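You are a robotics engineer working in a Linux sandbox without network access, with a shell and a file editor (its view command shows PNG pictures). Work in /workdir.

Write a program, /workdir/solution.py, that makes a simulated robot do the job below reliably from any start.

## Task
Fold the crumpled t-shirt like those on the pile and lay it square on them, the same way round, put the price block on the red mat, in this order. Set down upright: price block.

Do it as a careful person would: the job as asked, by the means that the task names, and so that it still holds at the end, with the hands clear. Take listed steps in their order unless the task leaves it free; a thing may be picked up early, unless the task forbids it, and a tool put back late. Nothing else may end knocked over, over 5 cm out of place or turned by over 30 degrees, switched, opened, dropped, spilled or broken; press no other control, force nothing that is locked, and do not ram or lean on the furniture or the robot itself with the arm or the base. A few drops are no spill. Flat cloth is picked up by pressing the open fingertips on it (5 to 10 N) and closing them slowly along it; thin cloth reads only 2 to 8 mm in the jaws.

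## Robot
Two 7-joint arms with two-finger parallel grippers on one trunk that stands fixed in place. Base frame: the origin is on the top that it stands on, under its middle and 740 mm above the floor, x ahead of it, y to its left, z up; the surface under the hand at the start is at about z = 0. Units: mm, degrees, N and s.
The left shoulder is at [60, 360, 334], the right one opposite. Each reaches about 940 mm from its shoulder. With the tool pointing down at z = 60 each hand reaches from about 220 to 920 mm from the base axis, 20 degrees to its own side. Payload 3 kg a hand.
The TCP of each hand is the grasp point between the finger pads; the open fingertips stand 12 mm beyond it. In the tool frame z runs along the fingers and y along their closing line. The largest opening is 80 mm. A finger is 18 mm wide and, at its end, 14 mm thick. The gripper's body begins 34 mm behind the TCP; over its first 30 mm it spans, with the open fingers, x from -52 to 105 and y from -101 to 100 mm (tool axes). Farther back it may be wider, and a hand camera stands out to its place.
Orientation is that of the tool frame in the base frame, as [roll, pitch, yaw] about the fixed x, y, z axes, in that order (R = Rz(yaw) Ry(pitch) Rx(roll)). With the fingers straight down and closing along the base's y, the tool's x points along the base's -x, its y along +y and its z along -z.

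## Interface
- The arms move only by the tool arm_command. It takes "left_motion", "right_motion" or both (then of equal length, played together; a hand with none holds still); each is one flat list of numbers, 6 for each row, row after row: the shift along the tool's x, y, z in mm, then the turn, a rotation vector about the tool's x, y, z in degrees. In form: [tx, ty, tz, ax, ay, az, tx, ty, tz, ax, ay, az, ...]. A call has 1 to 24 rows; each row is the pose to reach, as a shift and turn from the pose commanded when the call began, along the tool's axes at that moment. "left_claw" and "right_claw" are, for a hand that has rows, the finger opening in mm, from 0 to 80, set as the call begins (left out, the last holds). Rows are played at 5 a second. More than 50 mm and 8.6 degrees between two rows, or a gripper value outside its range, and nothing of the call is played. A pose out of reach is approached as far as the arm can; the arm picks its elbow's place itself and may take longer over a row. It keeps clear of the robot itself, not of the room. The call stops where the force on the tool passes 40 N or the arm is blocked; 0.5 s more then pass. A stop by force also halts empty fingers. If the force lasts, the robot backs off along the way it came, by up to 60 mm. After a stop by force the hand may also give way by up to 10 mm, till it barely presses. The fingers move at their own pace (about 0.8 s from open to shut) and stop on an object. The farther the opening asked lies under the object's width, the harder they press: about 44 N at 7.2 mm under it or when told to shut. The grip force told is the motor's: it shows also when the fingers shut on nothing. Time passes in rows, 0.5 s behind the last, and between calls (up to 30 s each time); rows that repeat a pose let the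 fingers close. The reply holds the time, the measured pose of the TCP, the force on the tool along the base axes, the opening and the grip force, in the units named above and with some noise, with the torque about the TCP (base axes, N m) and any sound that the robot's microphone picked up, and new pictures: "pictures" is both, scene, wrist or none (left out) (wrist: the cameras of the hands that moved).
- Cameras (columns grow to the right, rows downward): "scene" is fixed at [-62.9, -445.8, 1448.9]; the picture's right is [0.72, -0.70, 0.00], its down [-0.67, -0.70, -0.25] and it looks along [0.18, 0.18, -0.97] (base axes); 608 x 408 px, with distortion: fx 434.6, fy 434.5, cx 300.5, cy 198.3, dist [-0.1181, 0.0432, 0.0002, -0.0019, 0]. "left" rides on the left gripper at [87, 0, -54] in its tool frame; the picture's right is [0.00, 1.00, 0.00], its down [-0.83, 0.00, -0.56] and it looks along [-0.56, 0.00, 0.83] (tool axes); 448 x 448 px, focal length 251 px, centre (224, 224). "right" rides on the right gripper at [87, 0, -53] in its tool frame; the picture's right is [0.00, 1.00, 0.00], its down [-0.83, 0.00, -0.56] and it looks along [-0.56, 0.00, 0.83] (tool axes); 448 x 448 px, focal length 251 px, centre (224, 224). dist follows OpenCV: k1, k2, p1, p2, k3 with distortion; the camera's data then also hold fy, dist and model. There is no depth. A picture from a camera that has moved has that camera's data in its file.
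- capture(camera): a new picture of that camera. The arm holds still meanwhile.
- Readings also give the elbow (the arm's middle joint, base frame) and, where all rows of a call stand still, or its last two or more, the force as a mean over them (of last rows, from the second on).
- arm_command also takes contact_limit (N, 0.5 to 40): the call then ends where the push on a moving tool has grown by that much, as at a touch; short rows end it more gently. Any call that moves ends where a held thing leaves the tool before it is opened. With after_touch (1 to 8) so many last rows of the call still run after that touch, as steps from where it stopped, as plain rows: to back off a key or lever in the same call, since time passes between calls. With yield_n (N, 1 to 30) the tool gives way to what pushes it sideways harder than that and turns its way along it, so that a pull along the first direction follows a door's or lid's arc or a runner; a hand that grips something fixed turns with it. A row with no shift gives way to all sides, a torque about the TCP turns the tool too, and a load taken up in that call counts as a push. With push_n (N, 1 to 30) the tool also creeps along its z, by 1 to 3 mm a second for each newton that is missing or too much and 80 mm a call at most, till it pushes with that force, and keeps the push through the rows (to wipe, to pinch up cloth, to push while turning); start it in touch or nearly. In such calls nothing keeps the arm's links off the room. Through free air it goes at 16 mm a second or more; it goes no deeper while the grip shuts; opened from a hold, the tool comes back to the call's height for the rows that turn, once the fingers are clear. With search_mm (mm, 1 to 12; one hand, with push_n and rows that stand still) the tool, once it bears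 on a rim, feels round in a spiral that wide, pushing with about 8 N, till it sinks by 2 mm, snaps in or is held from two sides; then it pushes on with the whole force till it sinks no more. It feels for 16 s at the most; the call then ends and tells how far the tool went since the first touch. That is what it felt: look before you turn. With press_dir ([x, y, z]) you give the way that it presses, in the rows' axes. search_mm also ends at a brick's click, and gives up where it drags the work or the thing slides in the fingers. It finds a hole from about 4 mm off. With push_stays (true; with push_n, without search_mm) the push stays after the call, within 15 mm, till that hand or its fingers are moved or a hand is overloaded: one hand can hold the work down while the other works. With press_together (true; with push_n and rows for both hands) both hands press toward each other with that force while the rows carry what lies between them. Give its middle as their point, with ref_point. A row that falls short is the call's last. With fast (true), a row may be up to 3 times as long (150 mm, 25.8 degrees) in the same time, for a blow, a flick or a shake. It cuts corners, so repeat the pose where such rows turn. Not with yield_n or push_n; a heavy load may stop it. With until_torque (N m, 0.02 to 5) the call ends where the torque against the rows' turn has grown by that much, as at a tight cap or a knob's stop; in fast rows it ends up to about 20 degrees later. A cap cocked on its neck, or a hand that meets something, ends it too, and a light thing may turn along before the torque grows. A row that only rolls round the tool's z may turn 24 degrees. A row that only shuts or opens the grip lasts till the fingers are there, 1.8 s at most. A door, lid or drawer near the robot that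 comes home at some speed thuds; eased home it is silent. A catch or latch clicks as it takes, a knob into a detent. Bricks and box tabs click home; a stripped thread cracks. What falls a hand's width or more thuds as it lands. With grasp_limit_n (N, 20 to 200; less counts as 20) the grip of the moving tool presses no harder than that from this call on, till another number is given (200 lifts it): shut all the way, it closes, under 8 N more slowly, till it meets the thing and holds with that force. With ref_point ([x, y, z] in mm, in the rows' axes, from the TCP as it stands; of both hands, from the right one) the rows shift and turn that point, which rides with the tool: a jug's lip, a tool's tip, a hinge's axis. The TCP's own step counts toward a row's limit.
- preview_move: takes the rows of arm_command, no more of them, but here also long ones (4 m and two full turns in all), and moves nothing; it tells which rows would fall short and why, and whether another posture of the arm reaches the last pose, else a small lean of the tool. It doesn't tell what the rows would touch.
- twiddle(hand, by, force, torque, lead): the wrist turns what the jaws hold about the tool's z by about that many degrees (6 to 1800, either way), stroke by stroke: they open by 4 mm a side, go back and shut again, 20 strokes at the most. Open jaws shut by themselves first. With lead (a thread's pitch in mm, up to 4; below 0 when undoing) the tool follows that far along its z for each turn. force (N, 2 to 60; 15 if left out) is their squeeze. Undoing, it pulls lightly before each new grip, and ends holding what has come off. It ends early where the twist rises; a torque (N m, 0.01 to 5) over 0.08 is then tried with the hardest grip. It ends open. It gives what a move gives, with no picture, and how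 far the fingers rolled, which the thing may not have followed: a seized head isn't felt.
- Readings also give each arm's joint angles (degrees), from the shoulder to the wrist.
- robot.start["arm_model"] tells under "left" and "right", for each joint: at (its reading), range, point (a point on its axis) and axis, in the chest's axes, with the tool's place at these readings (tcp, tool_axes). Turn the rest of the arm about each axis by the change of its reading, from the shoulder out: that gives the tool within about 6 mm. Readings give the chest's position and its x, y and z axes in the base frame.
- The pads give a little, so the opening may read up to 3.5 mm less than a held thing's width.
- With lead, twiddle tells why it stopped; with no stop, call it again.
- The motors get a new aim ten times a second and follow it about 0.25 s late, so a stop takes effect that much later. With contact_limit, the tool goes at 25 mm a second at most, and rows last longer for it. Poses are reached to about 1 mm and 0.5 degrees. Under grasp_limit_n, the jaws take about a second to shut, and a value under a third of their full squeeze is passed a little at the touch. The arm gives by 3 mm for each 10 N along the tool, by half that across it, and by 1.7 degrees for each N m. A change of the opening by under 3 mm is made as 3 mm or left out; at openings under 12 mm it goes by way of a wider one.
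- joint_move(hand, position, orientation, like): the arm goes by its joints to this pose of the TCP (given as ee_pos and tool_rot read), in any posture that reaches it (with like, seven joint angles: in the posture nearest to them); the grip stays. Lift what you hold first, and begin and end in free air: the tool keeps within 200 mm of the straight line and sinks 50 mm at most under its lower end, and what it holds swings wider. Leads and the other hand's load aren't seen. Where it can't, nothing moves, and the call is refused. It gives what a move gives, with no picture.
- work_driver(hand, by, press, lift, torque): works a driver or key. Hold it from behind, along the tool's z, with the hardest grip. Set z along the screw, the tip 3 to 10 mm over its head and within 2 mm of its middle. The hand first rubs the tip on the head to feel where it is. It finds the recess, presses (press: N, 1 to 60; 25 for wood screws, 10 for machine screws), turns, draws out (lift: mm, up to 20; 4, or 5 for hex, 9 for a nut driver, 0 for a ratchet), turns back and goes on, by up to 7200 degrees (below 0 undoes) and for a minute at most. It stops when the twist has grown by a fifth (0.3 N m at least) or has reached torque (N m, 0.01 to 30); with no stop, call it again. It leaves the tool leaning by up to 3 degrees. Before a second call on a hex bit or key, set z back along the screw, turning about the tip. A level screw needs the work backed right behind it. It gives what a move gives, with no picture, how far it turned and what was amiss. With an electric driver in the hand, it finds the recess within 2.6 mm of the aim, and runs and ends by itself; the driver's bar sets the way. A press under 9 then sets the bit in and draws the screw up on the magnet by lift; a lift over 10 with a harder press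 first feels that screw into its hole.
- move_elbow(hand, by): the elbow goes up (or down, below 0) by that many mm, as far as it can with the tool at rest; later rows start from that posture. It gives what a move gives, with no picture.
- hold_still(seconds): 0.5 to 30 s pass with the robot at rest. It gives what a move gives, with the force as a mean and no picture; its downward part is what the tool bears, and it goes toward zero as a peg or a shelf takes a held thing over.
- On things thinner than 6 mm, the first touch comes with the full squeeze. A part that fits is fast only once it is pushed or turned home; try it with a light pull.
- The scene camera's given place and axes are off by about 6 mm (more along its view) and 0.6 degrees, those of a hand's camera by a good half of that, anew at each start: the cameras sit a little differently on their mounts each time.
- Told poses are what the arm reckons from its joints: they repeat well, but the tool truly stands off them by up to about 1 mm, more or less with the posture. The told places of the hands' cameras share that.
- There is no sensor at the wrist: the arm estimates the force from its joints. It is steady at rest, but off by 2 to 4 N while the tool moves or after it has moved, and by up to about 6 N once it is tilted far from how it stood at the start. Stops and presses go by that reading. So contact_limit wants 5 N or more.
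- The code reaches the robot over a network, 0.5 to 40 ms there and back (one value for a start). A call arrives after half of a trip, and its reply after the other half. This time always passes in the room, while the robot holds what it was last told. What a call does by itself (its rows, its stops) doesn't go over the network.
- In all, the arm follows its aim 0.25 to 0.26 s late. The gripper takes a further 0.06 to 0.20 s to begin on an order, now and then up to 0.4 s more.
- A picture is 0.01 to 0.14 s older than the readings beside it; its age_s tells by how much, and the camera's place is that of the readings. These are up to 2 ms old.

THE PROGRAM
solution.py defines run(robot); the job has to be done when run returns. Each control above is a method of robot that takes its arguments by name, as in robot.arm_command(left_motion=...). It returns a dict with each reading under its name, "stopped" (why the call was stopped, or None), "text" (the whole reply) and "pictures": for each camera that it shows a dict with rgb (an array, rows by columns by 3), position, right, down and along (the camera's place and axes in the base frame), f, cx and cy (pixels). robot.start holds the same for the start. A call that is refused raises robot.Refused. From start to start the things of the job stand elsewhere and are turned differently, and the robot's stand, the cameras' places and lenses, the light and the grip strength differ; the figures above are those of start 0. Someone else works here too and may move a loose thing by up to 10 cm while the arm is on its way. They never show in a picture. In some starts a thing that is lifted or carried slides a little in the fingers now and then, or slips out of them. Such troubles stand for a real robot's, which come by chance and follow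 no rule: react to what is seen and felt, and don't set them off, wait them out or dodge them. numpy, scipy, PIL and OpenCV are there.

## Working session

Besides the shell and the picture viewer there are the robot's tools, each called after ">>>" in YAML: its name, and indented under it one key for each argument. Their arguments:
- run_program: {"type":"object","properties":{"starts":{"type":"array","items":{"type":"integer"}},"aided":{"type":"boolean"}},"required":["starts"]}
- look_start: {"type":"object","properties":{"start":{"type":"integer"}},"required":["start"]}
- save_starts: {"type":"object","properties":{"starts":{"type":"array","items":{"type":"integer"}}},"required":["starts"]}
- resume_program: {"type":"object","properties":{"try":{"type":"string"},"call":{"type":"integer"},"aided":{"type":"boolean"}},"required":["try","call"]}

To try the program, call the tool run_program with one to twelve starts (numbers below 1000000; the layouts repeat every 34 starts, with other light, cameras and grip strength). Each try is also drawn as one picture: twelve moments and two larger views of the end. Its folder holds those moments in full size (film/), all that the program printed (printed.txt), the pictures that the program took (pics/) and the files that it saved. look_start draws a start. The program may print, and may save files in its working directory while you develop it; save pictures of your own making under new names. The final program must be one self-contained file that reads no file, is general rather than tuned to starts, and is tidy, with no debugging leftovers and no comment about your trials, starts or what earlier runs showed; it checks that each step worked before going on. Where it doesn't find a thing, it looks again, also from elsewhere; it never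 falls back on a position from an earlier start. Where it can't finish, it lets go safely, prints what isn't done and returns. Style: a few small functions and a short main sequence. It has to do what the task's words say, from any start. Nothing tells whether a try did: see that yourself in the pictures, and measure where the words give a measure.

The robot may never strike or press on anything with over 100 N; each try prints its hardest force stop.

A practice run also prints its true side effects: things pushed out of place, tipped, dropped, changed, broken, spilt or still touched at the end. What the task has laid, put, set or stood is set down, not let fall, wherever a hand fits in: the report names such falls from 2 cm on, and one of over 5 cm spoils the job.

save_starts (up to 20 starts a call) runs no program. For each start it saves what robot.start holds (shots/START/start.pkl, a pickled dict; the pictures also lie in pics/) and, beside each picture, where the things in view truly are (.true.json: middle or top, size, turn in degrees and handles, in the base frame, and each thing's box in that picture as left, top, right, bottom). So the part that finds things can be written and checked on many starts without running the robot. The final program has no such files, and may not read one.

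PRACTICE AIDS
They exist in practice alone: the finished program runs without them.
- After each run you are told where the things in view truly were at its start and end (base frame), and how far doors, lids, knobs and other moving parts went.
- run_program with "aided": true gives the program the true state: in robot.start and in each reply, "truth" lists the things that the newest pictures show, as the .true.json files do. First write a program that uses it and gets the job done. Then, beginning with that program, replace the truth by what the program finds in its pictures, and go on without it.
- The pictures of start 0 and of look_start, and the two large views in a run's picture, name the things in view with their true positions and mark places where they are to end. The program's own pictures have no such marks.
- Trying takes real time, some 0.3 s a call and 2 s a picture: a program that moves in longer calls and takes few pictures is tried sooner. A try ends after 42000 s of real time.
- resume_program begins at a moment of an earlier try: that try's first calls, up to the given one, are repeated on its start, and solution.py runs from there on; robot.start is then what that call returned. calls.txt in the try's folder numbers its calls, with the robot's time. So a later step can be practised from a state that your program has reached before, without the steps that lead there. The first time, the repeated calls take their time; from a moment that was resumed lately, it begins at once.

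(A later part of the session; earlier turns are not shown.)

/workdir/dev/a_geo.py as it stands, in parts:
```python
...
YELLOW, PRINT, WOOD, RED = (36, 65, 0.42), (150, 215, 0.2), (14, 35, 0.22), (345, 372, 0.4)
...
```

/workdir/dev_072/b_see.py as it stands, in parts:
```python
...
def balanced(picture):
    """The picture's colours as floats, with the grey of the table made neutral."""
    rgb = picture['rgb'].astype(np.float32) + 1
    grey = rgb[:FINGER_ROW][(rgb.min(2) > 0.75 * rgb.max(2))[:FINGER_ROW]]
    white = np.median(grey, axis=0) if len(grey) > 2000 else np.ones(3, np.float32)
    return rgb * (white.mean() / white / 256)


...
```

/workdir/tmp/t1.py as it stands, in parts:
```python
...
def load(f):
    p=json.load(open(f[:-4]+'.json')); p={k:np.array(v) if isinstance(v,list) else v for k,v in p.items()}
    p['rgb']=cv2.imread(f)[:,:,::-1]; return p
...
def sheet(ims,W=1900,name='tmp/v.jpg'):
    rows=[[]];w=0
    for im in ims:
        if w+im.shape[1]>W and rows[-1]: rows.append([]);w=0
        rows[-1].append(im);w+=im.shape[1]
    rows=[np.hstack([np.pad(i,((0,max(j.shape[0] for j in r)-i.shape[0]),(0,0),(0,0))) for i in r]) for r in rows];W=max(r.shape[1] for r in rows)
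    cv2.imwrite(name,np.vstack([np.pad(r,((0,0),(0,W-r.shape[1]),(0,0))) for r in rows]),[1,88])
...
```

```bash
cd /workdir; sed -n 1,380p dev/c_steps.py
```

```text
# ---------------------------------------------------------------- looking round

def nearer(place):
    return 'left' if place[1] > 0 else 'right'


def look(arms, centre, apart=150, z=400):
    """A picture from each hand of the table round `centre`."""
    arms.travel(leaned({h: np.r_[centre + [0, apart * SIDE[h]], z, -90 * SIDE[h], 0, 8 * SIDE[h]] for h in HANDS}))
    return arms.shots()


def overhead(arms, centre, z=290, sides=(-40, 40)):
    """Pictures from side by side, straight above `centre`, by the nearer hand."""
    hand = nearer(centre)
    out = heading(way(heading(centre - SHOULDER[hand])) + way(heading(centre - POLE)))
    pictures = []
    for side in sides:
        xy = Frame(centre, out).at(34, side)
        arms.travel(leaned({hand: np.r_[xy, z, wrist_turn(hand, xy, out), -16 * way(out)]}))
        pictures += arms.shots([hand])
    return pictures


def survey(arms, attempt=0):
    """A coarse plan of all the table. Each further attempt sees it from other places."""
    ahead = (0, 70, -70)[attempt % 3]
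    arms.travel({hand: rest(hand) + [ahead, 0, 0, 0, 0, 0] for hand in HANDS})
    return Plan(arms.shots() + look(arms, np.array([330 + ahead, 0]), 230, 450), (300, 0), (400, 920), cell=4, z=20)


class Folded(Frame):
    """A folded shirt: a frame at its middle that faces its collar, its length, width and the height of its top."""

    def __init__(self, plan, mask, top):
        frame, *size = box(plan.xy[mask])
        marks = plan.xy[mask & plan.printed()]
        if len(marks) * plan.cell ** 2 < 500:
            raise Failed('no print shows on the folded shirt')
        quarter = round(wrap(heading(frame.origin - marks.mean(axis=0)) - frame.angle) / 90)
        super().__init__(frame.origin, wrap(frame.angle + 90 * quarter))
        self.length, self.width = self.size = np.roll(size, quarter)
        self.top, self.plan, self.points, self.rim = top, plan, plan.xy[mask], self.origin + RIM * self.size @ self.axes

    def gap(self, points):
        """How far the points are from the shirt; below zero within it."""
        beyond = abs(self.of(points)) - self.size / 2
        return norm(np.maximum(beyond, 0), axis=-1) + np.minimum(beyond.max(axis=-1), 0)


def measure_folded(arms, centre, beside=None):
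    """Measure the folded shirt near `centre`, from right above it. `beside` is a pile that is no part of it."""
    def found(plan):
        return plan.nearest(plan.cloth() & (beside.gap(plan.xy) > 10 if beside else True), centre, 15000)

    for _ in range(3):
        pictures = overhead(arms, centre, 330)
        plan = Plan(pictures, centre, 230, z=40)
        top = np.median(plan.heights(110)[found(plan)])
        plan = Plan(pictures, centre, 230, z=top - 8)
        shirt = Folded(plan, found(plan), top)
        if norm(shirt.origin - centre) < 45:
            break
        centre = shirt.origin
    log('folded', show(shirt))
    return shirt


def measure_pile(arms, site):
    """Measure the pile anew, since it may have been moved. Where something lies against it, the last measure stands."""
    pile = measure_folded(arms, site.pile.origin)
    if abs(pile.size - site.pile.size).max() < 30:
        site.pile = pile


def measure_packet(arms, site):
    """Measure the folded shirt, which has to lie whole on the table."""
    packet = measure_folded(arms, site.shirt, site.pile)
    site.shirt = packet.origin
    if abs(packet.size - site.pile.size).max() > 60:
        raise Failed('the shirt has not kept its shape')
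    return packet


class Site:
    """The pile, the middle of the heap, the table's front edge, the floor to open the shirt out on and the bench to fold it at."""

    def __init__(self, arms):
        for attempt in range(3):
            plan = survey(arms, attempt)
            blobs = plan.blobs(plan.cloth(), 15000)
            if len(blobs) > 1:
                break
        else:
            raise Failed('the pile and the shirt are not both in sight')
        blobs.sort(key=lambda blob: -(blob & plan.printed()).sum() * (blob.sum() / np.prod(box(plan.xy[blob])[1:])) ** 4)
        self.front = front_edge(plan.pictures[2:])
        ROOM['behind'] = min(ROOM['behind'], self.front - TABLE[0] + 15)
        self.heap = plan.xy[max(blobs[1:], key=np.sum)].mean(axis=0)
        self.pile = measure_folded(arms, plan.xy[blobs[0]].mean(axis=0))
        self.blocks = [plan.xy[blob].mean(axis=0) for blob in self.sighted(plan, WOOD, BLOCK)[:1]]
        self.floor, self.bench = choose_places(self.pile, self.front)
        self.draped = False     # whether the flat shirt lies partly over the pile
        self.shirt = None       # the shirt's middle, once it is folded
        log('site', self.front, self.heap.round(), show(self.bench), np.round(self.blocks).tolist(), {h: m.round(1).tolist() for h, m in arms.mounts.items()})

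    def clash(self, frames, size, clear_of_pile=False):
        """How far cloth of this size, at these frames, would run into something or off the table."""
        rims = np.array([frame.origin + RIM * size @ frame.axes for frame in frames])
        gaps = [norm(rims - centre, axis=2) - radius for centre, radius in FEET + [(place, 40) for place in self.blocks]]
        gaps += [self.pile.gap(rims) - 10] * clear_of_pile
        over_edge = max(rims[..., 0].max() - min(self.front + 20, AHEAD - 15), self.front - TABLE[0] - rims[..., 0].min(),
                        abs(rims[..., 1]).max() - TABLE[1])
        return max(0, 12 - np.min(gaps)) + max(0, over_edge)

    def sighted(self, plan, colour, size):
        """The patches on the table that may be a thing of this colour and size, those nearest to the pile first."""
        gap, area = self.pile.gap(plan.xy), size[0] * size[1]
        blobs = plan.blobs(plan.colour(*colour) & (gap > 12) & (plan.xy[..., 0] < self.front + 10), area / 4)
        return sorted((blob for blob in blobs if blob.sum() * plan.cell ** 2 < 4 * area), key=lambda blob: gap[blob].mean())


def outline(arms, site):
    """The points of the table that the shirt covers."""
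    middle = site.bench.at(200)
    plan = Plan(look(arms, middle), middle, 380)
    on_bench = (abs(site.bench.of(plan.xy) - [FLAT[0] / 2, 0]) < FLAT / 2).all(axis=2)
    return plan.xy[plan.nearest(plan.cloth() & ((site.pile.gap(plan.xy) > 25) | on_bench & site.draped), middle, 15000)]


# ---------------------------------------------------------------- handling cloth

def point(xy, z, closing, tilt=0):
    return np.r_[xy, z, closing, tilt]


def pressing(pose, width):
    """The pose at the height where the fingertips, `width` apart, press on cloth that lies on the table."""
    corners = rotation(pose).apply(list(product((-9, 9), (-width / 2, width / 2), [TIP])))
    return np.r_[pose[:2], 1.8 - corners[:, 2].min(), pose[3:]]


def pinch(arms, station, width, inward=np.zeros(2), thick=CLOTH):
    """Press the open fingertips on the cloth and close them toward `inward`. A hand that has caught less than `thick` bites deeper."""
    hands = list(station)
    for more in (0, 7, 14):
        low = {hand: pressing(pose, width + more) + np.r_[inward * more / 2, 0, 0, 0, 0] for hand, pose in station.items()}
        arms.move([raised(low, by) for by in (50, 38, 27, 16, 6, 4, 3, 2, 1, 0)], 30, claw=width + more)
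        excess = {hand: np.clip(arms.reading[hand + '_contact_force'][2] - 4, -4, 8) for hand in low}
        arms.play([{hand: pose + [0, 0, excess[hand] / 4, 0, 0, 0] for hand, pose in arms.poses(low).items()}])
        low = arms.poses(low)
        for eased_by in (0, 3, 6):
            shut = {hand: pose + np.r_[inward * (width + more) / 2, eased_by, 0, 0, 0] for hand, pose in low.items()}
            if arms.play(divided([arms.poses(low), shut], 12) + [shut] * 2, claw=0):
                break
        station = {hand: pose for hand, pose in station.items() if arms.opening(hand) < thick}
        if more == 14 or not station:
            break
        log('REBITE', list(station))
        arms.play([raised(arms.poses(station), by) for by in (4, 4, 4, 25)], claw=30)
    check_hold(arms, hands)


def check_hold(arms, hands):
    if not all(map(arms.holds, hands)):
        raise Failed('it is not in the jaws')


def release(arms, slack, wipe=()):
    """Loosen the shut jaws by `slack`, draw them along the stations `wipe` so that the cloth slides out, and back them out."""
    way_out = [arms.poses(arms.shut()), *wipe]
    clear = {hand: backed(pose, 40) for hand, pose in way_out[-1].items()}
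    arms.play(way_out[:1] * 3 + divided(way_out + [clear], 15), claw=[slack + 2 * arms.opening(hand) for hand in way_out[0]])
    arms.play([clear] * 2 + divided([clear, over(clear, 70)], 35), claw=80)


def lead(arms, ways, inward, width, left_over=0, thick=CLOTH):
    """Pinch the cloth at the start of one of the ways and take it along, but for the last `left_over` stations. Returns those."""
    stations = arms.start_on(ways)
    reached = len(stations) - left_over
    pinch(arms, stations[0], width, way(inward), thick)
    log('leans', [round(p[4:] @ way(inward - 90)) for p in stations[-1].values()] if left_over else '')
    arms.move(stations[1:reached], 32)
    check_hold(arms, stations[0])
    return stations[reached:]


def press_along(arms, ways):
    """Press the open fingertips on the cloth and slide it along the table."""
    stations = arms.start_on(ways)
    arms.move([raised(stations[0], by) for by in (40, 28, 17, 8, 0)], 30, claw=80)
    arms.play(stations[:1] * 9, push_n=10)
    low = arms.poses(stations[0])
    arms.move([{h: np.r_[pose[:2], low[h][2], pose[3:]] for h, pose in station.items()} for station in stations[1:]], 25, push_n=10)
    arms.move([raised(arms.poses(low), 30), over(arms.poses(low), 80)], 30)


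def turn_over(start, end, inward, heights):
    """A track that takes an edge from `start` over to `end`, by way of six heights."""
    return [point(start + (end - start) * part, z, inward) for part, z in zip((0.07, 0.25, 0.5, 0.75, 0.93, 1), heights)]


def until(done, step, arms, site, points, *more):
    """Do a step on the shirt, look at it, and do the step again while its outline is not as it should be."""
    for _ in range(4):
        try:
            step(arms, site, points, *more)
        except Failed as failure:
            log('FAILED', step.__name__, failure)
            arms.let_go()
        points = outline(arms, site)
        if done(site, points, *more):
            return points
        log('NOT DONE', step.__name__)
    raise Failed('the step "%s" does not come out right' % step.__name__.replace('_', ' '))


# ---------------------------------------------------------------- spreading the shirt

def choose_places(pile, front):
    """The floor to open the shirt out on, and the bench to fold it at: a frame that stands at the hem's middle and faces the collar."""
    side = np.sign(pile.origin[1])
    if abs(pile.origin[1]) < 350:
        return Frame((front - 95, side * ((side * pile.rim[:, 1]).min() - 190)), 0), Frame((90, -25 * side), 0)
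    if front < 610:
        return Frame((min(345, front - 90), 0), 0), Frame((np.clip(front - 402, 58, 90), 0), 0)
    return Frame((345, 0), 180), Frame((min(front - 85, 595), -108), 180)


def heap_lobes(arms, place):
    """The points that the heap covers and the tips of what sticks out of it, the large and flat ones first."""
    for _ in range(3):
        plan = Plan(overhead(arms, place), place, 230, z=10)
        heap = plan.nearest(plan.cloth(), place, 12000)
        place, last = plan.xy[heap].mean(axis=0), place
        if norm(place - last) < 45:
            break
    heights = plan.heights()
    lobes = sorted(plan.lobes(heap), key=lambda lobe: -lobe[0].sum() / (max(np.median(heights[lobe[0]]), 15) + 10))
    log('lobes', place.round(), [(tip.round().tolist(), int(part.sum() * 4), float(np.median(heights[part]))) for part, tip in lobes])
    return plan.xy[heap], lobes


def bring_heap(arms, site):
    """Slide the heap to the floor, its collar to the back of that frame. Returns the ways from its middle to the left and right cuff."""
    points, lobes = heap_lobes(arms, site.heap)
    if len(lobes) < 3:
        raise Failed('the collar and the cuffs do not all show')
    heap = points.mean(axis=0)
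    collar, *cuffs = [tip for _, tip in sorted(lobes[:3], key=lambda lobe: -lobe[0].sum())]
    now = Frame(np.mean(cuffs, axis=0), heading(cuffs[0] - cuffs[1]) - 90)
    now = Frame(now.origin, now.angle + 180 * (now.of(collar)[0] > 0))
    goal = Frame(site.floor.origin, now.angle + wrap(site.floor.angle - now.angle))
    track = [point(heap, 30, now.angle), point(heap, 36, now.angle), point(goal.at(*now.of(heap)), 36, goal.angle)]
    stations = arms.start_on(ways_along([track], site.pile))
    arms.move([raised(stations[0], by) for by in (40, 25, 12, 0)], 30, claw=80)
    arms.jaws(stations[0], 0)
    check_hold(arms, stations[0])
    arms.move(stations[1:])
    release(arms, 80)
    site.heap = goal.at(*now.of(heap))
    return [goal.at(0, side * norm(cuffs[0] - cuffs[1]) / 2) - site.heap for side in (1, -1)]


def outermost(points, direction):
    """A place on the cloth near its farthest reach in this direction."""
    return points[np.argsort(-points @ direction)[:70]].mean(axis=0)


def open_out(arms, site, points, cuffs):
    """Hang the shirt by its cuffs, pull it wide and lay it down hem first."""
    floor = site.floor
    if np.ptp(floor.of(points)[:, 1]) < 330:
        points, lobes = heap_lobes(arms, points.mean(axis=0))
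        middle = points.mean(axis=0)
        left, right = (min([tip for _, tip in lobes if norm(tip - middle - cuff) < 60] or [outermost(points, cuff)],
                           key=lambda tip: norm(tip - middle - cuff)) for cuff in cuffs)
        log('cuffs', (left - middle - cuffs[0]).round(), (right - middle - cuffs[1]).round())
    else:
        left, right = (outermost(points, side * floor.axes[1]) for side in (1, -1))
    if norm(left - right) < 140:
        raise Failed('the cuffs do not both show')
    angle = floor.angle + wrap(heading(left - right) - 90 - floor.angle)
    hang = [(-80, 420, 200), (-125, 330, 235), (-110, 305, 235), (-70, 265, 235), (-5, 187, 235), (60, 110, 225), (65, 60, 190)]
    tracks = [[point(cuff + 4 * side * way(angle + 90), z, angle) for z in (20, 150)]
              + [point(np.minimum(floor.at(s, side * t), (site.front - 60, np.inf)), z, floor.angle) for s, z, t in hang]
              for cuff, side in ((left, 1), (right, -1))]
    stations = arms.start_on(ways_along(tracks, site.pile))

    def wider(station, by):
        return {hand: pose + [0, by * SIDE[hand], 0, 0, 0, 0] for hand, pose in station.items()}

    pinch(arms, stations[0], 60)
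    arms.move(stations[1:4])
    arms.play([wider(stations[3], by) for by in range(3, 19, 3)], contact_limit=5)
    check_hold(arms, HANDS)
    gained = arms.pose('left')[1] - stations[3]['left'][1]
    arms.move([wider(station, gained - 6) for station in stations[3:]])
    release(arms, 54)


def hem_of(site, points, depth):
    """A frame in the middle of the hem of the shirt on the bench, even where that hangs over the table's edge, and the width."""
    hem, width, _ = hem_frame(points, site.bench.angle, depth)
    hidden = max(FLAT[0] - hem.of(points)[:, 0].max(), 0) * (hem.origin[0] > site.front - 10)
    return Frame(hem.at(-hidden), hem.angle), width


def hem_shows(site, points, *_):
    _, width, fill = hem_frame(points, site.bench.angle, 80)
    log('hem', round(width), round(fill, 3))
    return width > 1.5 * site.pile.width and fill > 0.85


def overlap(site, hem):
    """How far, across it, the flat shirt with its hem at this frame reaches over the pile."""
    return FLAT[1] / 2 - abs(hem.of(site.pile.rim)[:, 1]).min()


def lay_flat(arms, site, points):
    """Hang the shirt by its hem and lay it down collar first, its hem at the bench's origin."""
    bench, (hem, width, _) = site.bench, hem_frame(points, site.bench.angle, 80)
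    lay = [(460, 430), (435, 402), (330, 330), (210, 210), (150, 150), (90, 90), (45, 48), (25, 27)]
    tracks = []
    for t in (width / 2 - 18, 18 - width / 2):
        grip = edge(hem.of(points), 1, t, -1) + 27
        if site.pile.gap(hem.at(grip, t)) < 15:
            raise Failed('the hem lies on the pile')
        step_up = np.interp(site.pile.gap(bench.at(60, t)), (30, 70), (site.pile.top + 9, 0))
        tracks.append([point(hem.at(grip + s, t), z, hem.angle) for s, z in ((-20, 20), (10, 120), (60, 250), (160, 460))]
                      + [point(np.minimum(bench.at(s, t), (AHEAD - 100, np.inf)), z + step_up * (s < 250), bench.angle) for s, z in lay])
    stations = arms.start_on(ways_along(tracks, site.pile))
    pinch(arms, stations[0], 40, way(hem.angle))
    arms.move(stations[1:5])
    arms.move(stations[4:])
    check_hold(arms, HANDS)
    release(arms, 30)
    site.draped = overlap(site, bench) > 0


def lies_flat(site, points):
    hem, width, fill = hem_frame(points, site.bench.angle, 170)
    log('flat', show(hem), round(width), round(fill, 3), hem.of(points)[:, 0].max().round())
    laid_out = hem.of(points)[:, 0].max() > (310 if points[:, 0].max() > site.front else 0.93 * FLAT[0])
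    return width > 1.6 * site.pile.width and fill > (0.91 if site.draped else 0.95) and laid_out


def spread_shirt(arms, site):
    """Get from the heap to the shirt lying flat, face down, on the bench. Returns its outline."""
    cuffs = retried(arms, bring_heap, site)
    points = until(hem_shows, open_out, arms, site, np.array([site.heap]), cuffs)
    return until(lies_flat, lay_flat, arms, site, points)


# ---------------------------------------------------------------- folding

def flap_grips(site, points, hem, side, line):
    """Where the hem and the sleeve on one side still reach out beyond the line t = `line`, as (s, t) of the edge."""
    st = hem.of(points[points[:, 0] < site.front])
    sleeve = max(range(260, max(int(st[:, 0].max()) - 30, 262), 6), key=lambda s: side * edge(st, 0, s, side, 14) - 0.6 * abs(s - 325))
    bottom = min(range(42, 100, 4), key=lambda s: max(0, 122 - hem.at(s)[0]) + max(0, hem.at(s, line + 75 * side)[0] + 30 - site.front)
                 + max(0, 205 - min(norm(hem.at(s, line + 70 * side) - foot) for foot in SHOULDER.values())))
    return [(s, edge(st, 0, s, side)) for s in (bottom, sleeve) if side * (edge(st, 0, s, side) - line) > 32]


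def fold_side(arms, site, points, hem, side, line):
    """Fold one side of the shirt in, about the line t = `line` of the hem's frame."""
    inward, tracks = hem.angle - 90 * side, []
    for s, t in flap_grips(site, points, hem, side, line):
        grip = t - 24 * side
        flap = abs(grip - line)
        laid = flap - 12 if s < FLAT[0] / 2 else min(flap - 38, 80 if hem.at(FLAT[0])[0] > site.front else 100)
        start, end = hem.at(s, grip), hem.at(s, line - side * max(laid, 12))
        log('  grip', s, round(grip), round(line), round(laid))
        heights = np.linspace(20, 28, 6) + min(flap, 130) * np.array([0.38, 0.65, 0.75, 0.65, 0.38, 0])
        tracks.append([point(hem.at(s, grip + 18 * side), 21, inward)] + turn_over(start, end, inward, heights))
    lead(arms, ways_along(tracks, site.pile), inward, 36)
    release(arms, 24)
```

```bash
cd /workdir; sed -n 381,720p dev/c_steps.py; cat dev/main.py; cat dev/h_log.py
```

```text
def side_is_in(*args):
    return not flap_grips(*args)


def slide_shirt(arms, site, hem, goal, side=0):
    """Slide the shirt by both hands, pressed on one side of it or on its middle, till its hem is at `goal`. Returns its outline."""
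    frames = route(hem, goal, count=4)
    spots = np.percentile([s for s in range(60, 375, 5) if 190 < hem.at(s)[0] < min(site.front - 35, AHEAD - 125)], [0, 100])
    log('aside', show(goal), spots)
    closings = [0] if site.draped else [0, 90]
    press_along(arms, [way for closing in closings for way in ways_along(
        [[point(f.at(s, (25 if closing else 50) * side), 22, f.angle + closing) for f in frames] for s in spots], site.pile, len(frames))])
    site.bench, site.draped = goal, False
    return outline(arms, site)


def fold_sides(arms, site, points):
    """Fold one side in, slide the shirt by it, which draws the other sleeve out straight, and fold that side in."""
    hem, half = hem_of(site, points, 170)[0], site.pile.width / 2 - 7
    side = -np.sign(hem.of(site.pile.origin)[1]) if site.draped else -1
    until(side_is_in, fold_side, arms, site, points, hem, side, side * half)
    aside = Frame(hem.at(15 * site.draped, side * np.clip(overlap(site, hem) + 35, 120, 165)), hem.angle)
    points = slide_shirt(arms, site, hem, aside, side)
    hem, width = hem_of(site, points, 170)
    return until(side_is_in, fold_side, arms, site, points, hem, -side, side * (width / 2 - 7 - 2 * half))


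def draw_back(arms, site, points):
    """Slide the strip back between the pole and an arm's foot, till its collar end is on the table; fold in what stands out there."""
    points = slide_shirt(arms, site, hem_of(site, points, 220)[0], Frame((max(site.front + 3 - STRIP, 8), GAP), 0))
    hem, half = hem_of(site, points, 170)[0], site.pile.width / 2 - 7
    for side in (1, -1):
        if not side_is_in(site, points, hem, side, side * half):
            points = until(side_is_in, fold_side, arms, site, points, hem, side, side * half)
    return points


def hem_drift(arms, site, hem):
    """How far the strip's hem, as the hands above it see it, has come to lie off this frame."""
    plan = Plan(arms.shots(), hem.origin, 170, z=12)
    st = hem.of(plan.xy[ndimage.binary_opening(plan.cloth()) & (site.pile.gap(plan.xy) > 25)])
    with suppress(Failed):
        s = np.mean([edge(st, 1, t, -1, 25) for t in (-55, 55)])
        left, right = (edge(st, 0, s + 25, side) for side in (1, -1))
        log('drift', round(s), round((left + right) / 2), 'w', round(left - right))
        if abs(left - right - site.pile.width) < 40:
            return np.clip([s, (left + right) / 2], -60, 60) @ hem.axes
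    return np.zeros(2)


def fold_half(arms, site, points):
    """Fold the collar end over, so that the shoulders come to lie on the hem. A hem too near the robot is first drawn away from it."""
    hem = hem_frame(points, site.bench.angle, 300)[0]
    draw = max(0, min(np.interp(abs(hem.origin[1]), (170, 210), (215, 245)), site.front - 195) - hem.origin[0])
    st, inward, tracks = hem.of(points), hem.angle + 180, []
    left, right = (edge(st, 0, st[:, 0].max() - 56, side) for side in (1, -1))
    for half in max((left - right) / 2 - 15, 72) * np.array([1, -1]):
        t = (left + right) / 2 + half
        top = edge(st, 1, t, 1)
        flap = max(38, hem.at(top, t)[0] + 26 - site.front)
        grip, start, end = hem.at(top - flap, t), hem.at(top - flap + draw, t), hem.at(flap - 23 + draw, 1.04 * half)
        log('strip', show(hem), st[:, 0].max().round(), round(top), round(flap), round(t), 'w', round(left - right))
        lifted = [point(grip, 24, inward)] + [point(xy, 40, inward) for xy in (grip, start) if draw]
        tracks.append([point(grip - 25 * way(inward), 21, inward, 3), *lifted, *turn_over(start, end, inward, (92, 135, 133, 103, 68, 34)),
                       point(end + (2 * flap - 44) * way(inward), 42, inward, 22)])
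    last = lead(arms, ways_along(tracks, site.pile, steady=12), inward, 50, left_over=3)
    drift = np.r_[hem_drift(arms, site, Frame(hem.at(draw), hem.angle)), 0]
    arms.move([shifted(station, drift) for station in last[:2]], 35)
    release(arms, 12, [shifted(last[2], drift)])


def is_halved(site, points):
    return box(points)[1] < 1.3 * site.pile.length


def fold_shirt(arms, site, points):
    """Fold both sides of the flat shirt in and then fold it in half."""
    points = fold_sides(arms, site, points)
    if hem_of(site, points, 220)[0].at(STRIP)[0] > site.front + 10:
        points = draw_back(arms, site, points)
    site.shirt = until(is_halved, fold_half, arms, site, points).mean(axis=0)


# ---------------------------------------------------------------- stacking

def sliding(site, packet, stage):
    """How much the folded shirt runs into on its clearest way along the table to `stage`, and its frames on that way."""
    options = []
    for aside in product((0, -130, 130), repeat=2):
        frames = route(packet, stage, (packet.origin + stage.origin) / 2 + aside)
        options.append((site.clash(frames[1:], packet.size, True) + 0.01 * norm(aside), frames))
    return min(options, key=first)


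def staging(site, packet, far_side=False):
    """Where to lay the folded shirt, turned like the pile, for one straight pull onto it; and how ill that goes.

    The pull is best by a corner of the fold, and fair by a side. The open collar end must not lead.
    """
    pile, size, options = site.pile, packet.size, []
    for pull in np.arange(-177.5, 180, 5):
        stage = Frame(pile.at(*-way(pull) * ((size / abs(way(pull))).min() + 105)), pile.angle)
        faults = site.clash(route(stage, pile)[:-1], size) + (0 if far_side else sliding(site, packet, stage)[0])
        cost = 3 * faults + np.interp(pull, PULLS, HARM)
        options.append((cost + cramp([pile.at(*rim_grip(packet, pull, 10))], 185), stage))
    log('stage', far_side, *[(round(c), show(f)) for c, f in [min(options, key=first)]])
    return min(options, key=first)


def crossing(site, packet):
    """How to tow the folded shirt over the pile to its far side: the frames at both ends, the bend between them and the leading side.

    The way leads near the pile's middle, since a drag on its rim would turn the pile.
    """
    pile, size, options = site.pile, packet.size, []
    xs = range(270, 380, 15), range(220, 420, 20), (-60, 0, 60, 120)
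    for *ahead, before, beyond, pull in product(*xs, (350, 420), (270, 320), (139, -152)):
        start, bend, end = np.c_[ahead, pile.origin[1] + np.sign(pile.origin[1]) * np.array([-before, -110, beyond])]
        start, end = Frame(start, heading(bend - start) - pull), Frame(end, heading(end - bend) - pull)
        frames = route(start, end, bend, 14)
        turns = abs(wrap(start.angle - packet.angle)) + 2 * abs(wrap(end.angle - pile.angle)) + abs(wrap(end.angle - start.angle))
        faults = site.clash(frames, size) + site.clash([start, end], size, True)
        lever = min(norm(frame.origin - pile.origin) for frame in frames)
        options.append((3 * faults + 0.2 * turns + 0.5 * max(lever, 70), start, end, bend, pull))
    log('cross', *[(round(c), show(a), show(b), d.round(), p) for c, a, b, d, p in [min(options, key=first)]])
    return min(options, key=first)[1:]


def slide(arms, site, packet, stage):
    """Press the open fingertips on the leading part of the folded shirt and slide it along the table."""
    frames = sliding(site, packet, stage)[1]
    ahead = np.clip(packet.of(stage.origin) / 4, -45, 45)
    ways = [ways_along([[point(f.at(*ahead * share), max(packet.top + 4, 30), f.angle + closing) for f in frames]], site.pile, len(frames))
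            for closing, share in ((0, (0.5, 1.2)), (90, (1, 0.5)))]
    press_along(arms, ways[0] + ways[1])


def slide_to(arms, site, packet, stage):
    """Slide the folded shirt until it lies at `stage`, and return it as it then lies."""
    for _ in range(3):
        if abs(wrap(packet.angle - stage.angle)) < 7 and norm(packet.origin - stage.origin) < 25:
            break
        site.shirt = stage.origin
        slide(arms, site, packet, stage)
        packet = measure_packet(arms, site)
    return packet


def tucked(arms, site, packet):
    """Push back a sleeve that peeps out at a side of the folded shirt, and return the shirt as it then lies."""
    st = packet.of(packet.points)
    for side in (1, -1):
        reaches = {s: edge(st, 0, s, side, 4) for s in range(-60, 49, 6)}
        s, flank = max(reaches, key=lambda s: side * reaches[s]), np.median(list(reaches.values()))
        log('peep', side, s, round(side * (reaches[s] - flank)))
        if side * (reaches[s] - flank) > 8:
            track = [point(packet.at(s, t + side * by), 28, packet.angle) for t, by in ((reaches[s], 22), (flank, -12), (flank, 20))]
            with suppress(Failed):
                stations = arms.start_on(ways_along([track], site.pile, len(track), most=35))
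                low = [raised({hand: pressing(pose, 10) for hand, pose in station.items()}, 8) for station in stations]
                arms.move([raised(low[0], 35), raised(low[0], 12), *low, raised(low[-1], 60)], 15, claw=10)
            arms.let_go()
            return measure_packet(arms, site)
    return packet


def rim_grip(packet, pull, inside):
    """The place so far inside the folded shirt's rim by which a pull in this direction does not turn it."""
    drag = np.interp(pull, PULLS, DRAG) * way(pull + 90)
    return drag + way(pull) * ((packet.size / 2 - inside - drag * np.sign(way(pull))) / abs(way(pull))).min()


def held_high(station):
    """The station raised so far that the body of the leaning gripper does not press on the cloth."""
    pose, = station.values()
    return raised(station, max(0, -8 - rotation(pose).apply(BODY)[:, 2].min()))


def tow(arms, site, packet, goal, pull, bend=None):
    """Pinch the folded shirt's rim on the side `pull`, lift that and tow the shirt to `goal`, over the pile or onto it."""
    pile, by_side, out = site.pile, abs(pull) < 123, way(pull)
    rim = rim_grip(packet, pull, 0)
    bite = np.interp(abs(pull), (93, 102), (54, 44)) if by_side else 32     # deeper at a side, to catch all the layers
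    bite += np.clip(norm(packet.of(packet.points) - rim, axis=1).min() - 4, 0, 14)      # and where the cloth falls short of the rim
    grip = rim_grip(packet, pull, bite)
    width = min(norm(rim - grip) + 18, max(66, bite + 22), 80)

    def at(frame, z, beyond=0, tilt=0):
        return point(frame.at(*grip + beyond * out), z, frame.angle + pull + 180, tilt)

    log('draw', round(wrap(pull)), grip.round(), round(width))
    track, top = [at(packet, 22, width / 2, 6), at(packet, 40), at(packet, pile.top + 70, 25)], pile.top
    _, *frames, goal = route(packet, goal, bend, round(norm(goal.origin - packet.origin) / 85) + 1)
    for frame in frames:
        if pile.gap(frame.at(*grip)) > 30 and norm(frame.origin - goal.origin) < norm(pile.origin - goal.origin):
            top = 0
        track.append(at(frame, top + 78))
    goal = Frame(goal.at(*out * (9 if by_side else 0)), goal.angle)
    wipe = max(10, 28 - cramp([goal.at(*grip + 28 * out)], 140))
    track += [at(goal, top + 62, -29), at(goal, top + 52, -6), at(goal, top + 35, 8), at(goal, top + 37, wipe)]
    ways = [(effort, stations[:1] + list(map(held_high, stations[1:]))) for effort, stations in ways_along([track], pile, steady=12)]
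    last = lead(arms, ways, track[0][3], width, left_over=4, thick=5.5 if by_side else 3)
    log('peek0', len(arms.shots(last[0])) if top else '')
    arms.move(last[:1], 32)
    log('peek1', len(arms.shots(last[0])) if top else '')
    arms.move(last[1:3], 32)
    check_hold(arms, last[0])
    release(arms, 18, last[3:])
    site.shirt = goal.origin


def landing(pile, packet, pull):
    """Where to aim on the pile: a little off an arm's foot that is near, and against the shirt's drift."""
    shift = min(product(range(-12, 13, 2), repeat=2),
                key=lambda shift: cramp(pile.at(*shift) + RIM * packet.size @ pile.axes, 106) + 0.5 * norm(shift))
    log('landing', np.array(shift))
    return Frame(pile.at(*shift + 3 * (pull < 0) * way(pull + 90)), pile.angle)


def stack(arms, site):
    """Line the folded shirt up beside the pile and tow it up onto it, from the far side if the near one has no room."""
    measure_pile(arms, site)
    packet = tucked(arms, site, measure_packet(arms, site))
    (cost, stage), (far_cost, _) = (staging(site, packet, far_side) for far_side in (False, True))
    if cost > far_cost + 65 and abs(site.pile.origin[1]) > max(350, abs(packet.origin[1])):
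        start, end, bend, pull = crossing(site, packet)
        tow(arms, site, slide_to(arms, site, packet, start), end, pull, bend)
        measure_pile(arms, site)
        packet = measure_packet(arms, site)
        stage = staging(site, packet, True)[1]
    packet = tucked(arms, site, slide_to(arms, site, packet, stage))
    pull = wrap(heading(site.pile.origin - packet.origin) - site.pile.angle)
    tow(arms, site, packet, landing(site.pile, packet, pull), pull)


def lies_square(arms, site):
    """Whether the shirt, which is what stands higher than the pile did, lies square on it."""
    pile = site.pile
    whole = measure_folded(arms, pile.origin)
    if whole.top < pile.top + 10:
        raise Failed('the shirt is not on the pile')
    shirt = whole.plan.nearest(whole.plan.cloth() & (whole.plan.heights(110) > whole.top - 17), pile.origin, 15000)
    low, high = np.percentile(pile.of(whole.plan.xy[shirt]), [1, 99], axis=0)
    log('square', low.round(), high.round())
    beyond = np.maximum(-low, high) - pile.size / 2
    return bool(abs(low + high).max() / 2 < 22 and beyond.max() < 25 and (whole.size - pile.size).max() < 35)


# ---------------------------------------------------------------- the block

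def find(arms, site, colour, size, place=None):
    """A frame along the thing of this colour and size, seen from right above. It is first looked for at `place`."""
    for attempt in range(4):
        places = [place]
        if place is None or attempt:
            plan = survey(arms, attempt)
            places = [plan.xy[blob].mean(axis=0) for blob in site.sighted(plan, colour, size)[:2]]
        for place in places:
            for _ in range(3):
                plan = Plan(overhead(arms, place, 240, sides=[0]), place, 170, cell=1, z=size[2])
                found = [box(plan.xy[blob]) for blob in site.sighted(plan, colour, size)]
                log('  find', size, place.round(), [(show(f), round(a), round(b)) for f, a, b in found])
                if not found:
                    break
                frame, length, width = min(found, key=lambda one: norm(np.subtract(one[1:], size[:2])))
                if norm(frame.origin - place) < 25 and abs(np.subtract((length, width), size[:2])).max() < 14:
                    return frame
                place = frame.origin
    raise Failed('the %s is not in sight' % ('block' if size == BLOCK else 'mat'))


def body_gap(poses, pile):
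    """How far the gripper's body stays from the pile with the folded shirt on it."""
    places = poses[:, None, :3] + BODY @ rotation(poses).as_matrix().transpose(0, 2, 1)
    return np.hypot(np.maximum(pile.gap(places[..., :2]), 0), np.maximum(places[..., 2] - pile.top - 25, 0)).min()


def block_ways(site, block, mat):
    """Ways to take the block and set it on the mat, the easiest first. The hand leans alike all along, so it stays upright."""
    hand, options = nearer(mat.origin), []
    for quarter, lean, turn, shift in product(range(4), (0, 12, 22, 30, 38, 46), range(0, 360, 15), (-14, 0, 14)):
        take, put = (np.r_[xy, z, wrist_turn(hand, xy, yaw)] for xy, z, yaw in (
            (block.origin, 21, block.angle + 90 * quarter), (mat.at(shift), 21 + MAT[2], mat.angle + turn)))
        carry = np.vstack([take, np.linspace(take, put, 7) + [0, 0, 34, 0], put])
        poses = np.c_[carry, -lean * way(carry[:, 3]).T]
        cost = (3 * strain({hand: poses}) + 5 * max(0, 22 - body_gap(poses, site.pile)) + 0.015 * lean ** 2
                + 25 * (quarter % 2) + 0.4 * abs(shift) + 0.08 * abs(put[3] - take[3]) + 40 * abs(way(turn + 90 * quarter)[1]))
        options.append((cost, poses))
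    return [(cost, [{hand: pose} for pose in (backed(poses[0], 80), *poses, backed(poses[-1], 60))])
            for cost, poses in sorted(options, key=first)[:12:3]]


def move_block(arms, site):
    """Take the block, carry it clear of the mat's edge, set it down on the mat and see that it stands there."""
    mat, block = find(arms, site, RED, MAT), find(arms, site, WOOD, BLOCK, *site.blocks)
    hover, take, *carry, put, away = arms.start_on(block_ways(site, block, mat))
    hand, = take
    arms.move([hover], claw=80)
    plan = Plan(arms.shots([hand]), block.origin, 70, cell=1, z=BLOCK[2] * 0.7)
    seen = plan.xy[plan.nearest(plan.colour(*WOOD), block.origin, 900)].mean(axis=0)
    log('hover', block.of(seen).round())
    if norm(seen - block.origin) > 16:
        raise Failed('the block has been moved')
    arms.move([take], 20, contact_limit=15)
    arms.jaws([hand], 0, grasp_limit_n=30)
    if arms.opening(hand) < BLOCK[1] - 8:
        raise Failed('the block is not in the jaws')
    arms.move(carry, 25)
    arms.play(divided([carry[-1], put], 4) + [put], contact_limit=20)
    check_hold(arms, [hand])
    arms.jaws([hand], 80)
    arms.move([away, over(put, 130)], 30)
    offset = mat.of(find(arms, site, WOOD, BLOCK, mat.origin).origin)
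    log('on mat', offset.round())
    if abs(offset[0]) > 26 or abs(offset[1]) > 18:
        raise Failed('the block does not stand on the mat')


def retried(arms, step, *args, tries=4):
    """Do a step; where it fails, let go and begin it anew."""
    for left in reversed(range(tries)):
        try:
            return step(arms, *args)
        except Failed as failure:
            log('FAILED', step.__name__, failure)
            if not left:
                raise
            arms.let_go()


def run(robot):
    robot = Spy(robot)
    arms = Arms(robot)
    to_do = ['fold the shirt', 'lay it square on the pile', 'put the price block on the red mat']
    try:
        arms.draw_in()
        site = Site(arms)
        fold_shirt(arms, site, spread_shirt(arms, site))
        del to_do[0]
        retried(arms, stack, site)
        square = lies_square(arms, site)
        to_do = to_do[square:]
        retried(arms, move_block, site, tries=8)
        print('Done.' if square else 'Not done: the shirt lies on the pile, but not quite square.')
    except (Failed, robot.Refused) as failure:
        print('Stopped, because %s. Not done: %s.' % (failure, '; '.join(to_do)))
        with suppress(Failed, robot.Refused):
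            arms.let_go()
    with suppress(Failed, robot.Refused):
        arms.travel({})


# ---------------------------------------------------------------- harness
import time, pickle, json
LOG = open('log.txt', 'w')
def log(*a): print(*a, file=LOG, flush=True)
MOUNTS = {h: [0, 0, 0] for h in HANDS}
class Spy:
    def __init__(s, robot):
        s.r = robot; s.start = robot.start; s.Refused = robot.Refused; s.t0 = time.time(); s.n = 0; s.truth = {}
        s.note(robot.start); globals()['VARIANT'] = [int(b) for b in format(int(robot.start['pictures']['left']['rgb'].sum()) % 4, '02b')] if robot.start.get('pictures') and 'left' in robot.start['pictures'] else [0, 0]
        if 'left_ee_pos' not in s.start: s.start = s.hold_still(seconds=0.5)
        if s.start['time_s'] > 1:
            s.start = dict(s.start, pictures={h: h for h in HANDS}); globals()['mount_error'] = lambda h: np.array(MOUNTS[h], float)
    def note(s, rep):
        for t in rep.get('truth') or []:
            k = t['name'] + (str(int(t['centre'][2] > 20)) if 'folded' in t['name'] else '') if 'centre' in t else t['name']
            tag = {'folded yellow t-shirt1': 'truepile', 'price block': 'trueblock'}.get(k)
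            if tag and (k not in s.truth or norm(np.subtract(t['centre'], s.truth[k]['centre'])) > 2): log(tag, (*t['centre'][:2], wrap(t['yaw'] + 90)))
            s.truth[k] = t
    def __getattr__(s, name):
        def call(**kw):
            try: rep = getattr(s.r, name)(**kw)
            except s.Refused as e: s.n += 1; log(s.n, name, 'REFUSED', kw.get('hand'), np.round(kw.get('position', 0)), np.round(kw.get('like', 0)), str(e)[:60]); raise
            s.n += 1; s.note(rep)
            if name == 'preview_move':
                if 'short' in rep['text']: log(s.n, 'preview', rep['text'][:200].replace('\n', ' | '))
            elif name == 'capture':
                t = [t for t in rep.get('truth') or [] if t['name'] == 'yellow t-shirt']
                log(s.n, 'shot', kw['camera'], [(np.array(k['own_corners']).astype(int).tolist(), k['neck'], k['lies_open'], k['top_z']) for k in t])
            else:
                rows = max([len(v) // 6 for k, v in kw.items() if 'motion' in k] + [0])
                log(s.n, name[:3], rows, ','.join(k for k in kw if 'motion' not in k and 'claw' not in k) if name != 'joint_move' else kw['hand'][0], 't=%.1f' % rep['time_s'], 'real=%.0f' % (time.time() - s.t0), (rep.get('stopped') or '').replace('stopped in', 'STOP').replace('the force on the tool', 'force')[:75],
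                    *['%s(%d %d %d) F%d o%s j%d,%d,%d,%d' % (h[0], *np.round(rep[h + '_ee_pos']), round(rep[h + '_contact_force'][2]), rep[h + '_opening'], *rep[h + '_joint angles'][1:5]) for h in HANDS])
                extra = [l for l in rep['text'].split('\n') if not l.startswith(('left_', 'right_', 'chest', 'time_s', 'stopped', 'left joints', 'right joints', 'stops so far'))]
                if extra and name != 'move_elbow': log('    ', str(extra)[:300])
            return rep
        return call
def true_sleeves(t):
    z = lambda p: complex(p[0], p[1])
    a, b = z(t['own_corners'][2]), z(t['own_corners'][3]); A, B = complex(137, -206), complex(145, -22)
    return [np.array([w.real, w.imag]) for w in (a + (w - A) * (b - a) / (B - A) for w in (complex(120, -8), complex(128, -212)))]
def show(f): return '%s %.1f' % (f.origin.round(), f.angle) + (' %.0fx%.0f top %.0f' % (f.length, f.width, f.top) if hasattr(f, 'top') else '')

def why(stations, pile):
    rows = divided([over(stations[0])] + stations + [over(stations[-1])], 30)
    best = None
    F = faults({h: np.array([r[h] for r in rows]) for h in rows[0]}, pile); i = norm(F, axis=1).argmax()
    B = 'h- h+ cam h0 h1 h2 el f1 f2 f3 wr'.split()
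    N = [h[0] + ':' + n for h in rows[0] for n in ['j%d' % k for k in range(1, 8)] + [a + '.' + b for a in 'table ahead behind pole Lfoot Rfoot pile'.split() for b in B]] + ['arms.' + b for b in B]
    return '' if norm(F[i]) < 25 else 'row %d/%d %s %s' % (i, len(rows), [(N[k], int(F[i, k])) for k in np.argsort(-F[i])[:3]], [np.round(p).astype(int).tolist() for p in rows[i].values()])
```

```bash
cd /workdir; ls; ls tries | tail -30; ls tries/077_start474 tries/077_start474/pics; cat tries/077_start474/printed.txt | head; cat tmp/lg.sh; cat tmp/end.py | head -60
```

```text
__pycache__
dev
dev_023
dev_029
dev_031
dev_039
dev_043
dev_045
dev_046
dev_049
dev_050
dev_051
dev_052
dev_055
dev_062
dev_065
dev_072
pics
runs
shots
solution.py
start0
tmp
#!/bin/sh
# lg.sh run start... : the short log, up to the second failure
r=$1; shift
for s in "$@"; do echo "== $s"; grep -E -v '^[0-9]+ (shot|joi [0-9] [lr] t=[0-9.]+ real=[0-9]+  l|arm [0-9]+ [a-z_,]* ?t=[0-9.]+ real=[0-9]+  l)|force changed|^front|  find|^hover|^  ways|^lobes' /workdir/runs/${r}_start$s/log.txt | sed -E 's/  */ /g;s/ real=[0-9]*//;s/\{.left.*//;s/ hand would fall short://;s/ hand out of reach, approached as far as the arm can:/ SHORT/g;s/ \(1 is at the shoulder\)//g;s/the arm would meet/meets/g;s/another posture.*//;s/it found no way there; nothing moved/noway/' | awk -v n=${N:-1} '{print} /^NOT DONE/{k++; if(k>=n) exit}' | cut -c1-${W:-170}; done
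# end.py RUN.. : without a log: the packet before its last pull and the stack, collar down, with the pile as it was before
exec(open('tmp/t1.py').read().split("if __name__")[0]); exec(open('dev/c_steps.py').read()); log=lambda *a:None
S=312
def upright(P,f,z,half=165,size=S):
    pl=Plan(P,f.origin,half*1.42,cell=1.0,z=z); im=np.clip(pl.rgb*255,0,255).astype(np.uint8)[::-1,::-1,::-1].copy()
    q=np.array([px(pl,p) for p in [f.at(-half,-half),f.at(-half,half),f.at(half,-half)]],np.float32)
    return cv2.warpAffine(im,cv2.getAffineTransform(q,np.float32([(0,0),(size,0),(0,size)])),(size,size))
def meas(P,c,beside=None):
    fo=lambda pl: pl.nearest(pl.cloth()&(beside.gap(pl.xy)>10 if beside else True),c,15000)
    pl=Plan(P,c,230,z=40); top=np.median(pl.heights(110)[fo(pl)]); pl=Plan(P,c,230,z=top-8); return Folded(pl,fo(pl),top)
def aim(P):
    c=np.mean([p['position'][:2]+p['along'][:2]*(p['position'][2]-40)/-p['along'][2] for p in P],0); d=np.mean([p['along'][:2] for p in P],0); return c-40*d/norm(d)
ims=[]
for d in [d for r in sys.argv[1:] for d in sorted(glob.glob(f'runs/{r}*'))]:
    fs=sorted(f for f in glob.glob(d+'/pics/*.png') if '/000_' not in f); Z=[json.load(open(f[:-4]+'.json'))['position'][2] for f in fs]
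    pairs=[]; i=0
    while i<len(fs)-1:
        if fs[i][-9:]==fs[i+1][-9:] and 385<Z[i]<425 and 385<Z[i+1]<425: pairs.append([load(f) for f in fs[i:i+2]]); i+=1
        i+=1
    mo={h:mount_error(load(d+'/pics/000_%s.png'%h)) for h in HANDS}
    try:
        pile=meas(pairs[0],aim(pairs[0]))
        for P in pairs[1:-1]:
            if norm(aim(P)-pile.origin)<110: pile=meas(P,pile.origin)
        pk=meas(pairs[-2],aim(pairs[-2]),pile); whole=meas(pairs[-1],pile.origin)
    except Exception as e: print(d,'--',repr(e)); continue
    im=upright(pairs[-2],pk,pk.top-8); cv2.putText(im,'%s L%d %dx%d'%(d[5:].replace('_start',' '),int(d.split('start')[1])%34,pk.length,pk.width),(4,14),0,.45,(255,255,255),1); ims.append(im)
    im=upright(pairs[-1],pile,whole.top-8); k=S/330
    for e,c in ((0,(0,0,255)),(25,(255,0,0))): cv2.rectangle(im,(int(S/2-(94.5+e)*k),int(S/2-(114.5+e)*k)),(int(S/2+(94.5+e)*k),int(S/2+(114.5+e)*k)),c,1)
    sh=whole.plan.nearest(whole.plan.cloth()&(whole.plan.heights(110)>whole.top-17),pile.origin,15000); lo,hi=np.percentile(pile.of(whole.plan.xy[sh]),[.3,99.7],axis=0)
    off=np.r_[lo+[114.5,94.5],hi-[114.5,94.5]].round().astype(int)
    cv2.putText(im,'edges %s top %d'%(off.tolist(),whole.top),(4,14),0,.45,(255,255,255),1); ims.append(im); print(d[5:],'whole %dx%d'%(whole.length,whole.width),'edges',off,open(d+'/printed.txt').read().strip()[:60])
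sheet(ims,1900)ls: cannot access 'tries': No such file or directory
ls: cannot access 'tries/077_start474': No such file or directory
ls: cannot access 'tries/077_start474/pics': No such file or directory
cat: tries/077_start474/printed.txt: No such file or directory
```

```bash
cd /workdir; ls runs/077_start474 runs/077_start474/pics | head -60; cat tmp/t1.py | head -40; tail -12 runs/077_start474/log.txt | cut -c1-200
```

```text
runs/077_start474:
calls.txt
film
film.png
log.txt
pics
printed.txt
solution.py

runs/077_start474/pics:
000_left.json
000_left.png
000_right.json
000_right.png
000_scene.json
000_scene.png
005_left.json
005_left.png
006_right.json
006_right.png
010_left.json
010_left.png
011_right.json
011_right.png
015_left.json
015_left.png
017_left.json
017_left.png
import sys,json,glob
exec(open('dev/a_geo.py').read()); exec(open('dev/b_see.py').read())
def load(f):
    p=json.load(open(f[:-4]+'.json')); p={k:np.array(v) if isinstance(v,list) else v for k,v in p.items()}
    p['rgb']=cv2.imread(f)[:,:,::-1]; return p
def show(pl,mask=None,k=1):
    im=np.clip(pl.rgb*255,0,255).astype(np.uint8)[:,:,::-1].copy()
    if mask is not None: im[mask&~ndimage.binary_erosion(mask)]=(255,0,0)
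    return cv2.resize(im[::-1,::-1],None,fx=k,fy=k,interpolation=cv2.INTER_CUBIC)
def px(pl,p,k=1): return (int(((pl.xy[-1,-1,1]-p[1])/pl.cell+.5)*k),int(((pl.xy[-1,-1,0]-p[0])/pl.cell+.5)*k))
def sheet(ims,W=1900,name='tmp/v.jpg'):
    rows=[[]];w=0
    for im in ims:
        if w+im.shape[1]>W and rows[-1]: rows.append([]);w=0
        rows[-1].append(im);w+=im.shape[1]
    rows=[np.hstack([np.pad(i,((0,max(j.shape[0] for j in r)-i.shape[0]),(0,0),(0,0))) for i in r]) for r in rows];W=max(r.shape[1] for r in rows)
    cv2.imwrite(name,np.vstack([np.pad(r,((0,0),(0,W-r.shape[1]),(0,0))) for r in rows]),[1,88])
if __name__=='__main__':
  import time
  for f,d in (('011_start13/pics/021_left',80),('011_start14/pics/021_left',80),('011_start19/pics/021_left',80),('009_start14/pics/062_left',230),('009_start14/pics/079_left',230)):
    t=time.time(); pl=Plan([load('runs/'+f+'.png')],(400,0),350); m=pl.blobs(pl.cloth(),5000)[0]
    fr,w,fill=hem_frame(pl.xy[m],180,d,2); print(fr.origin.round(),fr.angle,round(w),round(fill,3),round(time.time()-t,2))
6 joi 0 l t=12.4 real=8  l(330 230 450) F0 o80.0 j-45,1,140,-6 r(330 -640 480) F0 o80.0 j-37,0,135,-11
7 joi 0 r t=15.1 real=10  l(330 230 450) F0 o80.0 j-44,1,140,-6 r(330 -230 450) F0 o80.0 j-45,1,140,-6
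8 shot left [([[328, 156, 2], [276, 231, 2], [239, 249, 1], [328, 89, 1]], [161.0, 146.0, 2.0], 0.2, 73.0)]
9 shot right [([[328, 156, 2], [276, 231, 2], [239, 249, 1], [328, 89, 1]], [161.0, 146.0, 2.0], 0.2, 73.0)]
front [(np.float64(471.0), 0.044), (np.float64(331.0), 0.005), (np.float64(375.0), 0.004)]
10 joi 0 l t=18.4 real=13  l(226 627 330) F-1 o80.0 j-31,-2,147,1 r(330 -230 450) F0 o80.0 j-45,1,140,-6
11 joi 0 r t=21.1 real=15  l(226 626 330) F0 o80.0 j-31,-2,147,1 r(330 -640 480) F0 o80.0 j-37,0,134,-11
12 shot left [([[328, 156, 2], [276, 231, 2], [239, 249, 1], [328, 89, 1]], [161.0, 146.0, 2.0], 0.2, 73.0)]
13 joi 0 l t=22.2 real=16  l(151 654 330) F-1 o80.0 j-32,-2,148,-1 r(330 -640 480) F0 o80.0 j-37,0,134,-11
14 shot left [([[328, 156, 2], [276, 231, 2], [239, 249, 1], [328, 89, 1]], [161.0, 146.0, 2.0], 0.2, 73.0)]
15 arm 1  t=23.3 real=17  l(151 654 330) F-1 o80.0 j-32,-1,148,-1 r(330 -640 480) F0 o80.0 j-37,0,134,-11
16 joi 0 l t=27.0 real=20  l(330 640 480) F0 o80.0 j-37,0,134,-11 r(330 -640 480) F0 o80.0 j-37,0,134,-11
```

```bash
cd /workdir; cat > tmp/o1.py <<'E'
exec(open('tmp/t1.py').read().split("if __name__")[0])
d='runs/077_start474/pics/'
ims=[]
for n in ['005_left','010_left','015_left','017_left','011_right']:
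    p=load(d+n+'.png'); ims.append(p['rgb'][:,:,::-1].copy())
for n in ['005_left','010_left','015_left','017_left','011_right']:
    p=load(d+n+'.png'); b=balanced(p); h,s,v=cv2.split(cv2.cvtColor(b,cv2.COLOR_RGB2HSV))
    im=np.zeros((448,448,3),np.uint8)
    for c,col in ((YELLOW,(0,255,255)),(PRINT,(255,100,0)),(WOOD,(0,100,200)),(RED,(0,0,255))):
        im[((h-c[0])%360<c[1]-c[0])&(s>c[2])&(v>.05)]=col
    ims.append(im)
sheet([cv2.resize(i,(380,380)) for i in ims],1900)
E
python3 tmp/o1.py; cat runs/077_start474/pics/015_left.json
```

```text
{"position": [201.6, 562.9, 405.0], "right": [-0.9358, 0.3526, -0.0009], "down": [0.3347, 0.889, 0.3123], "along": [0.1109, 0.292, -0.9499], "f": 250.8, "cx": 224.0, "cy": 224.0, "age_s": 0.053}
```

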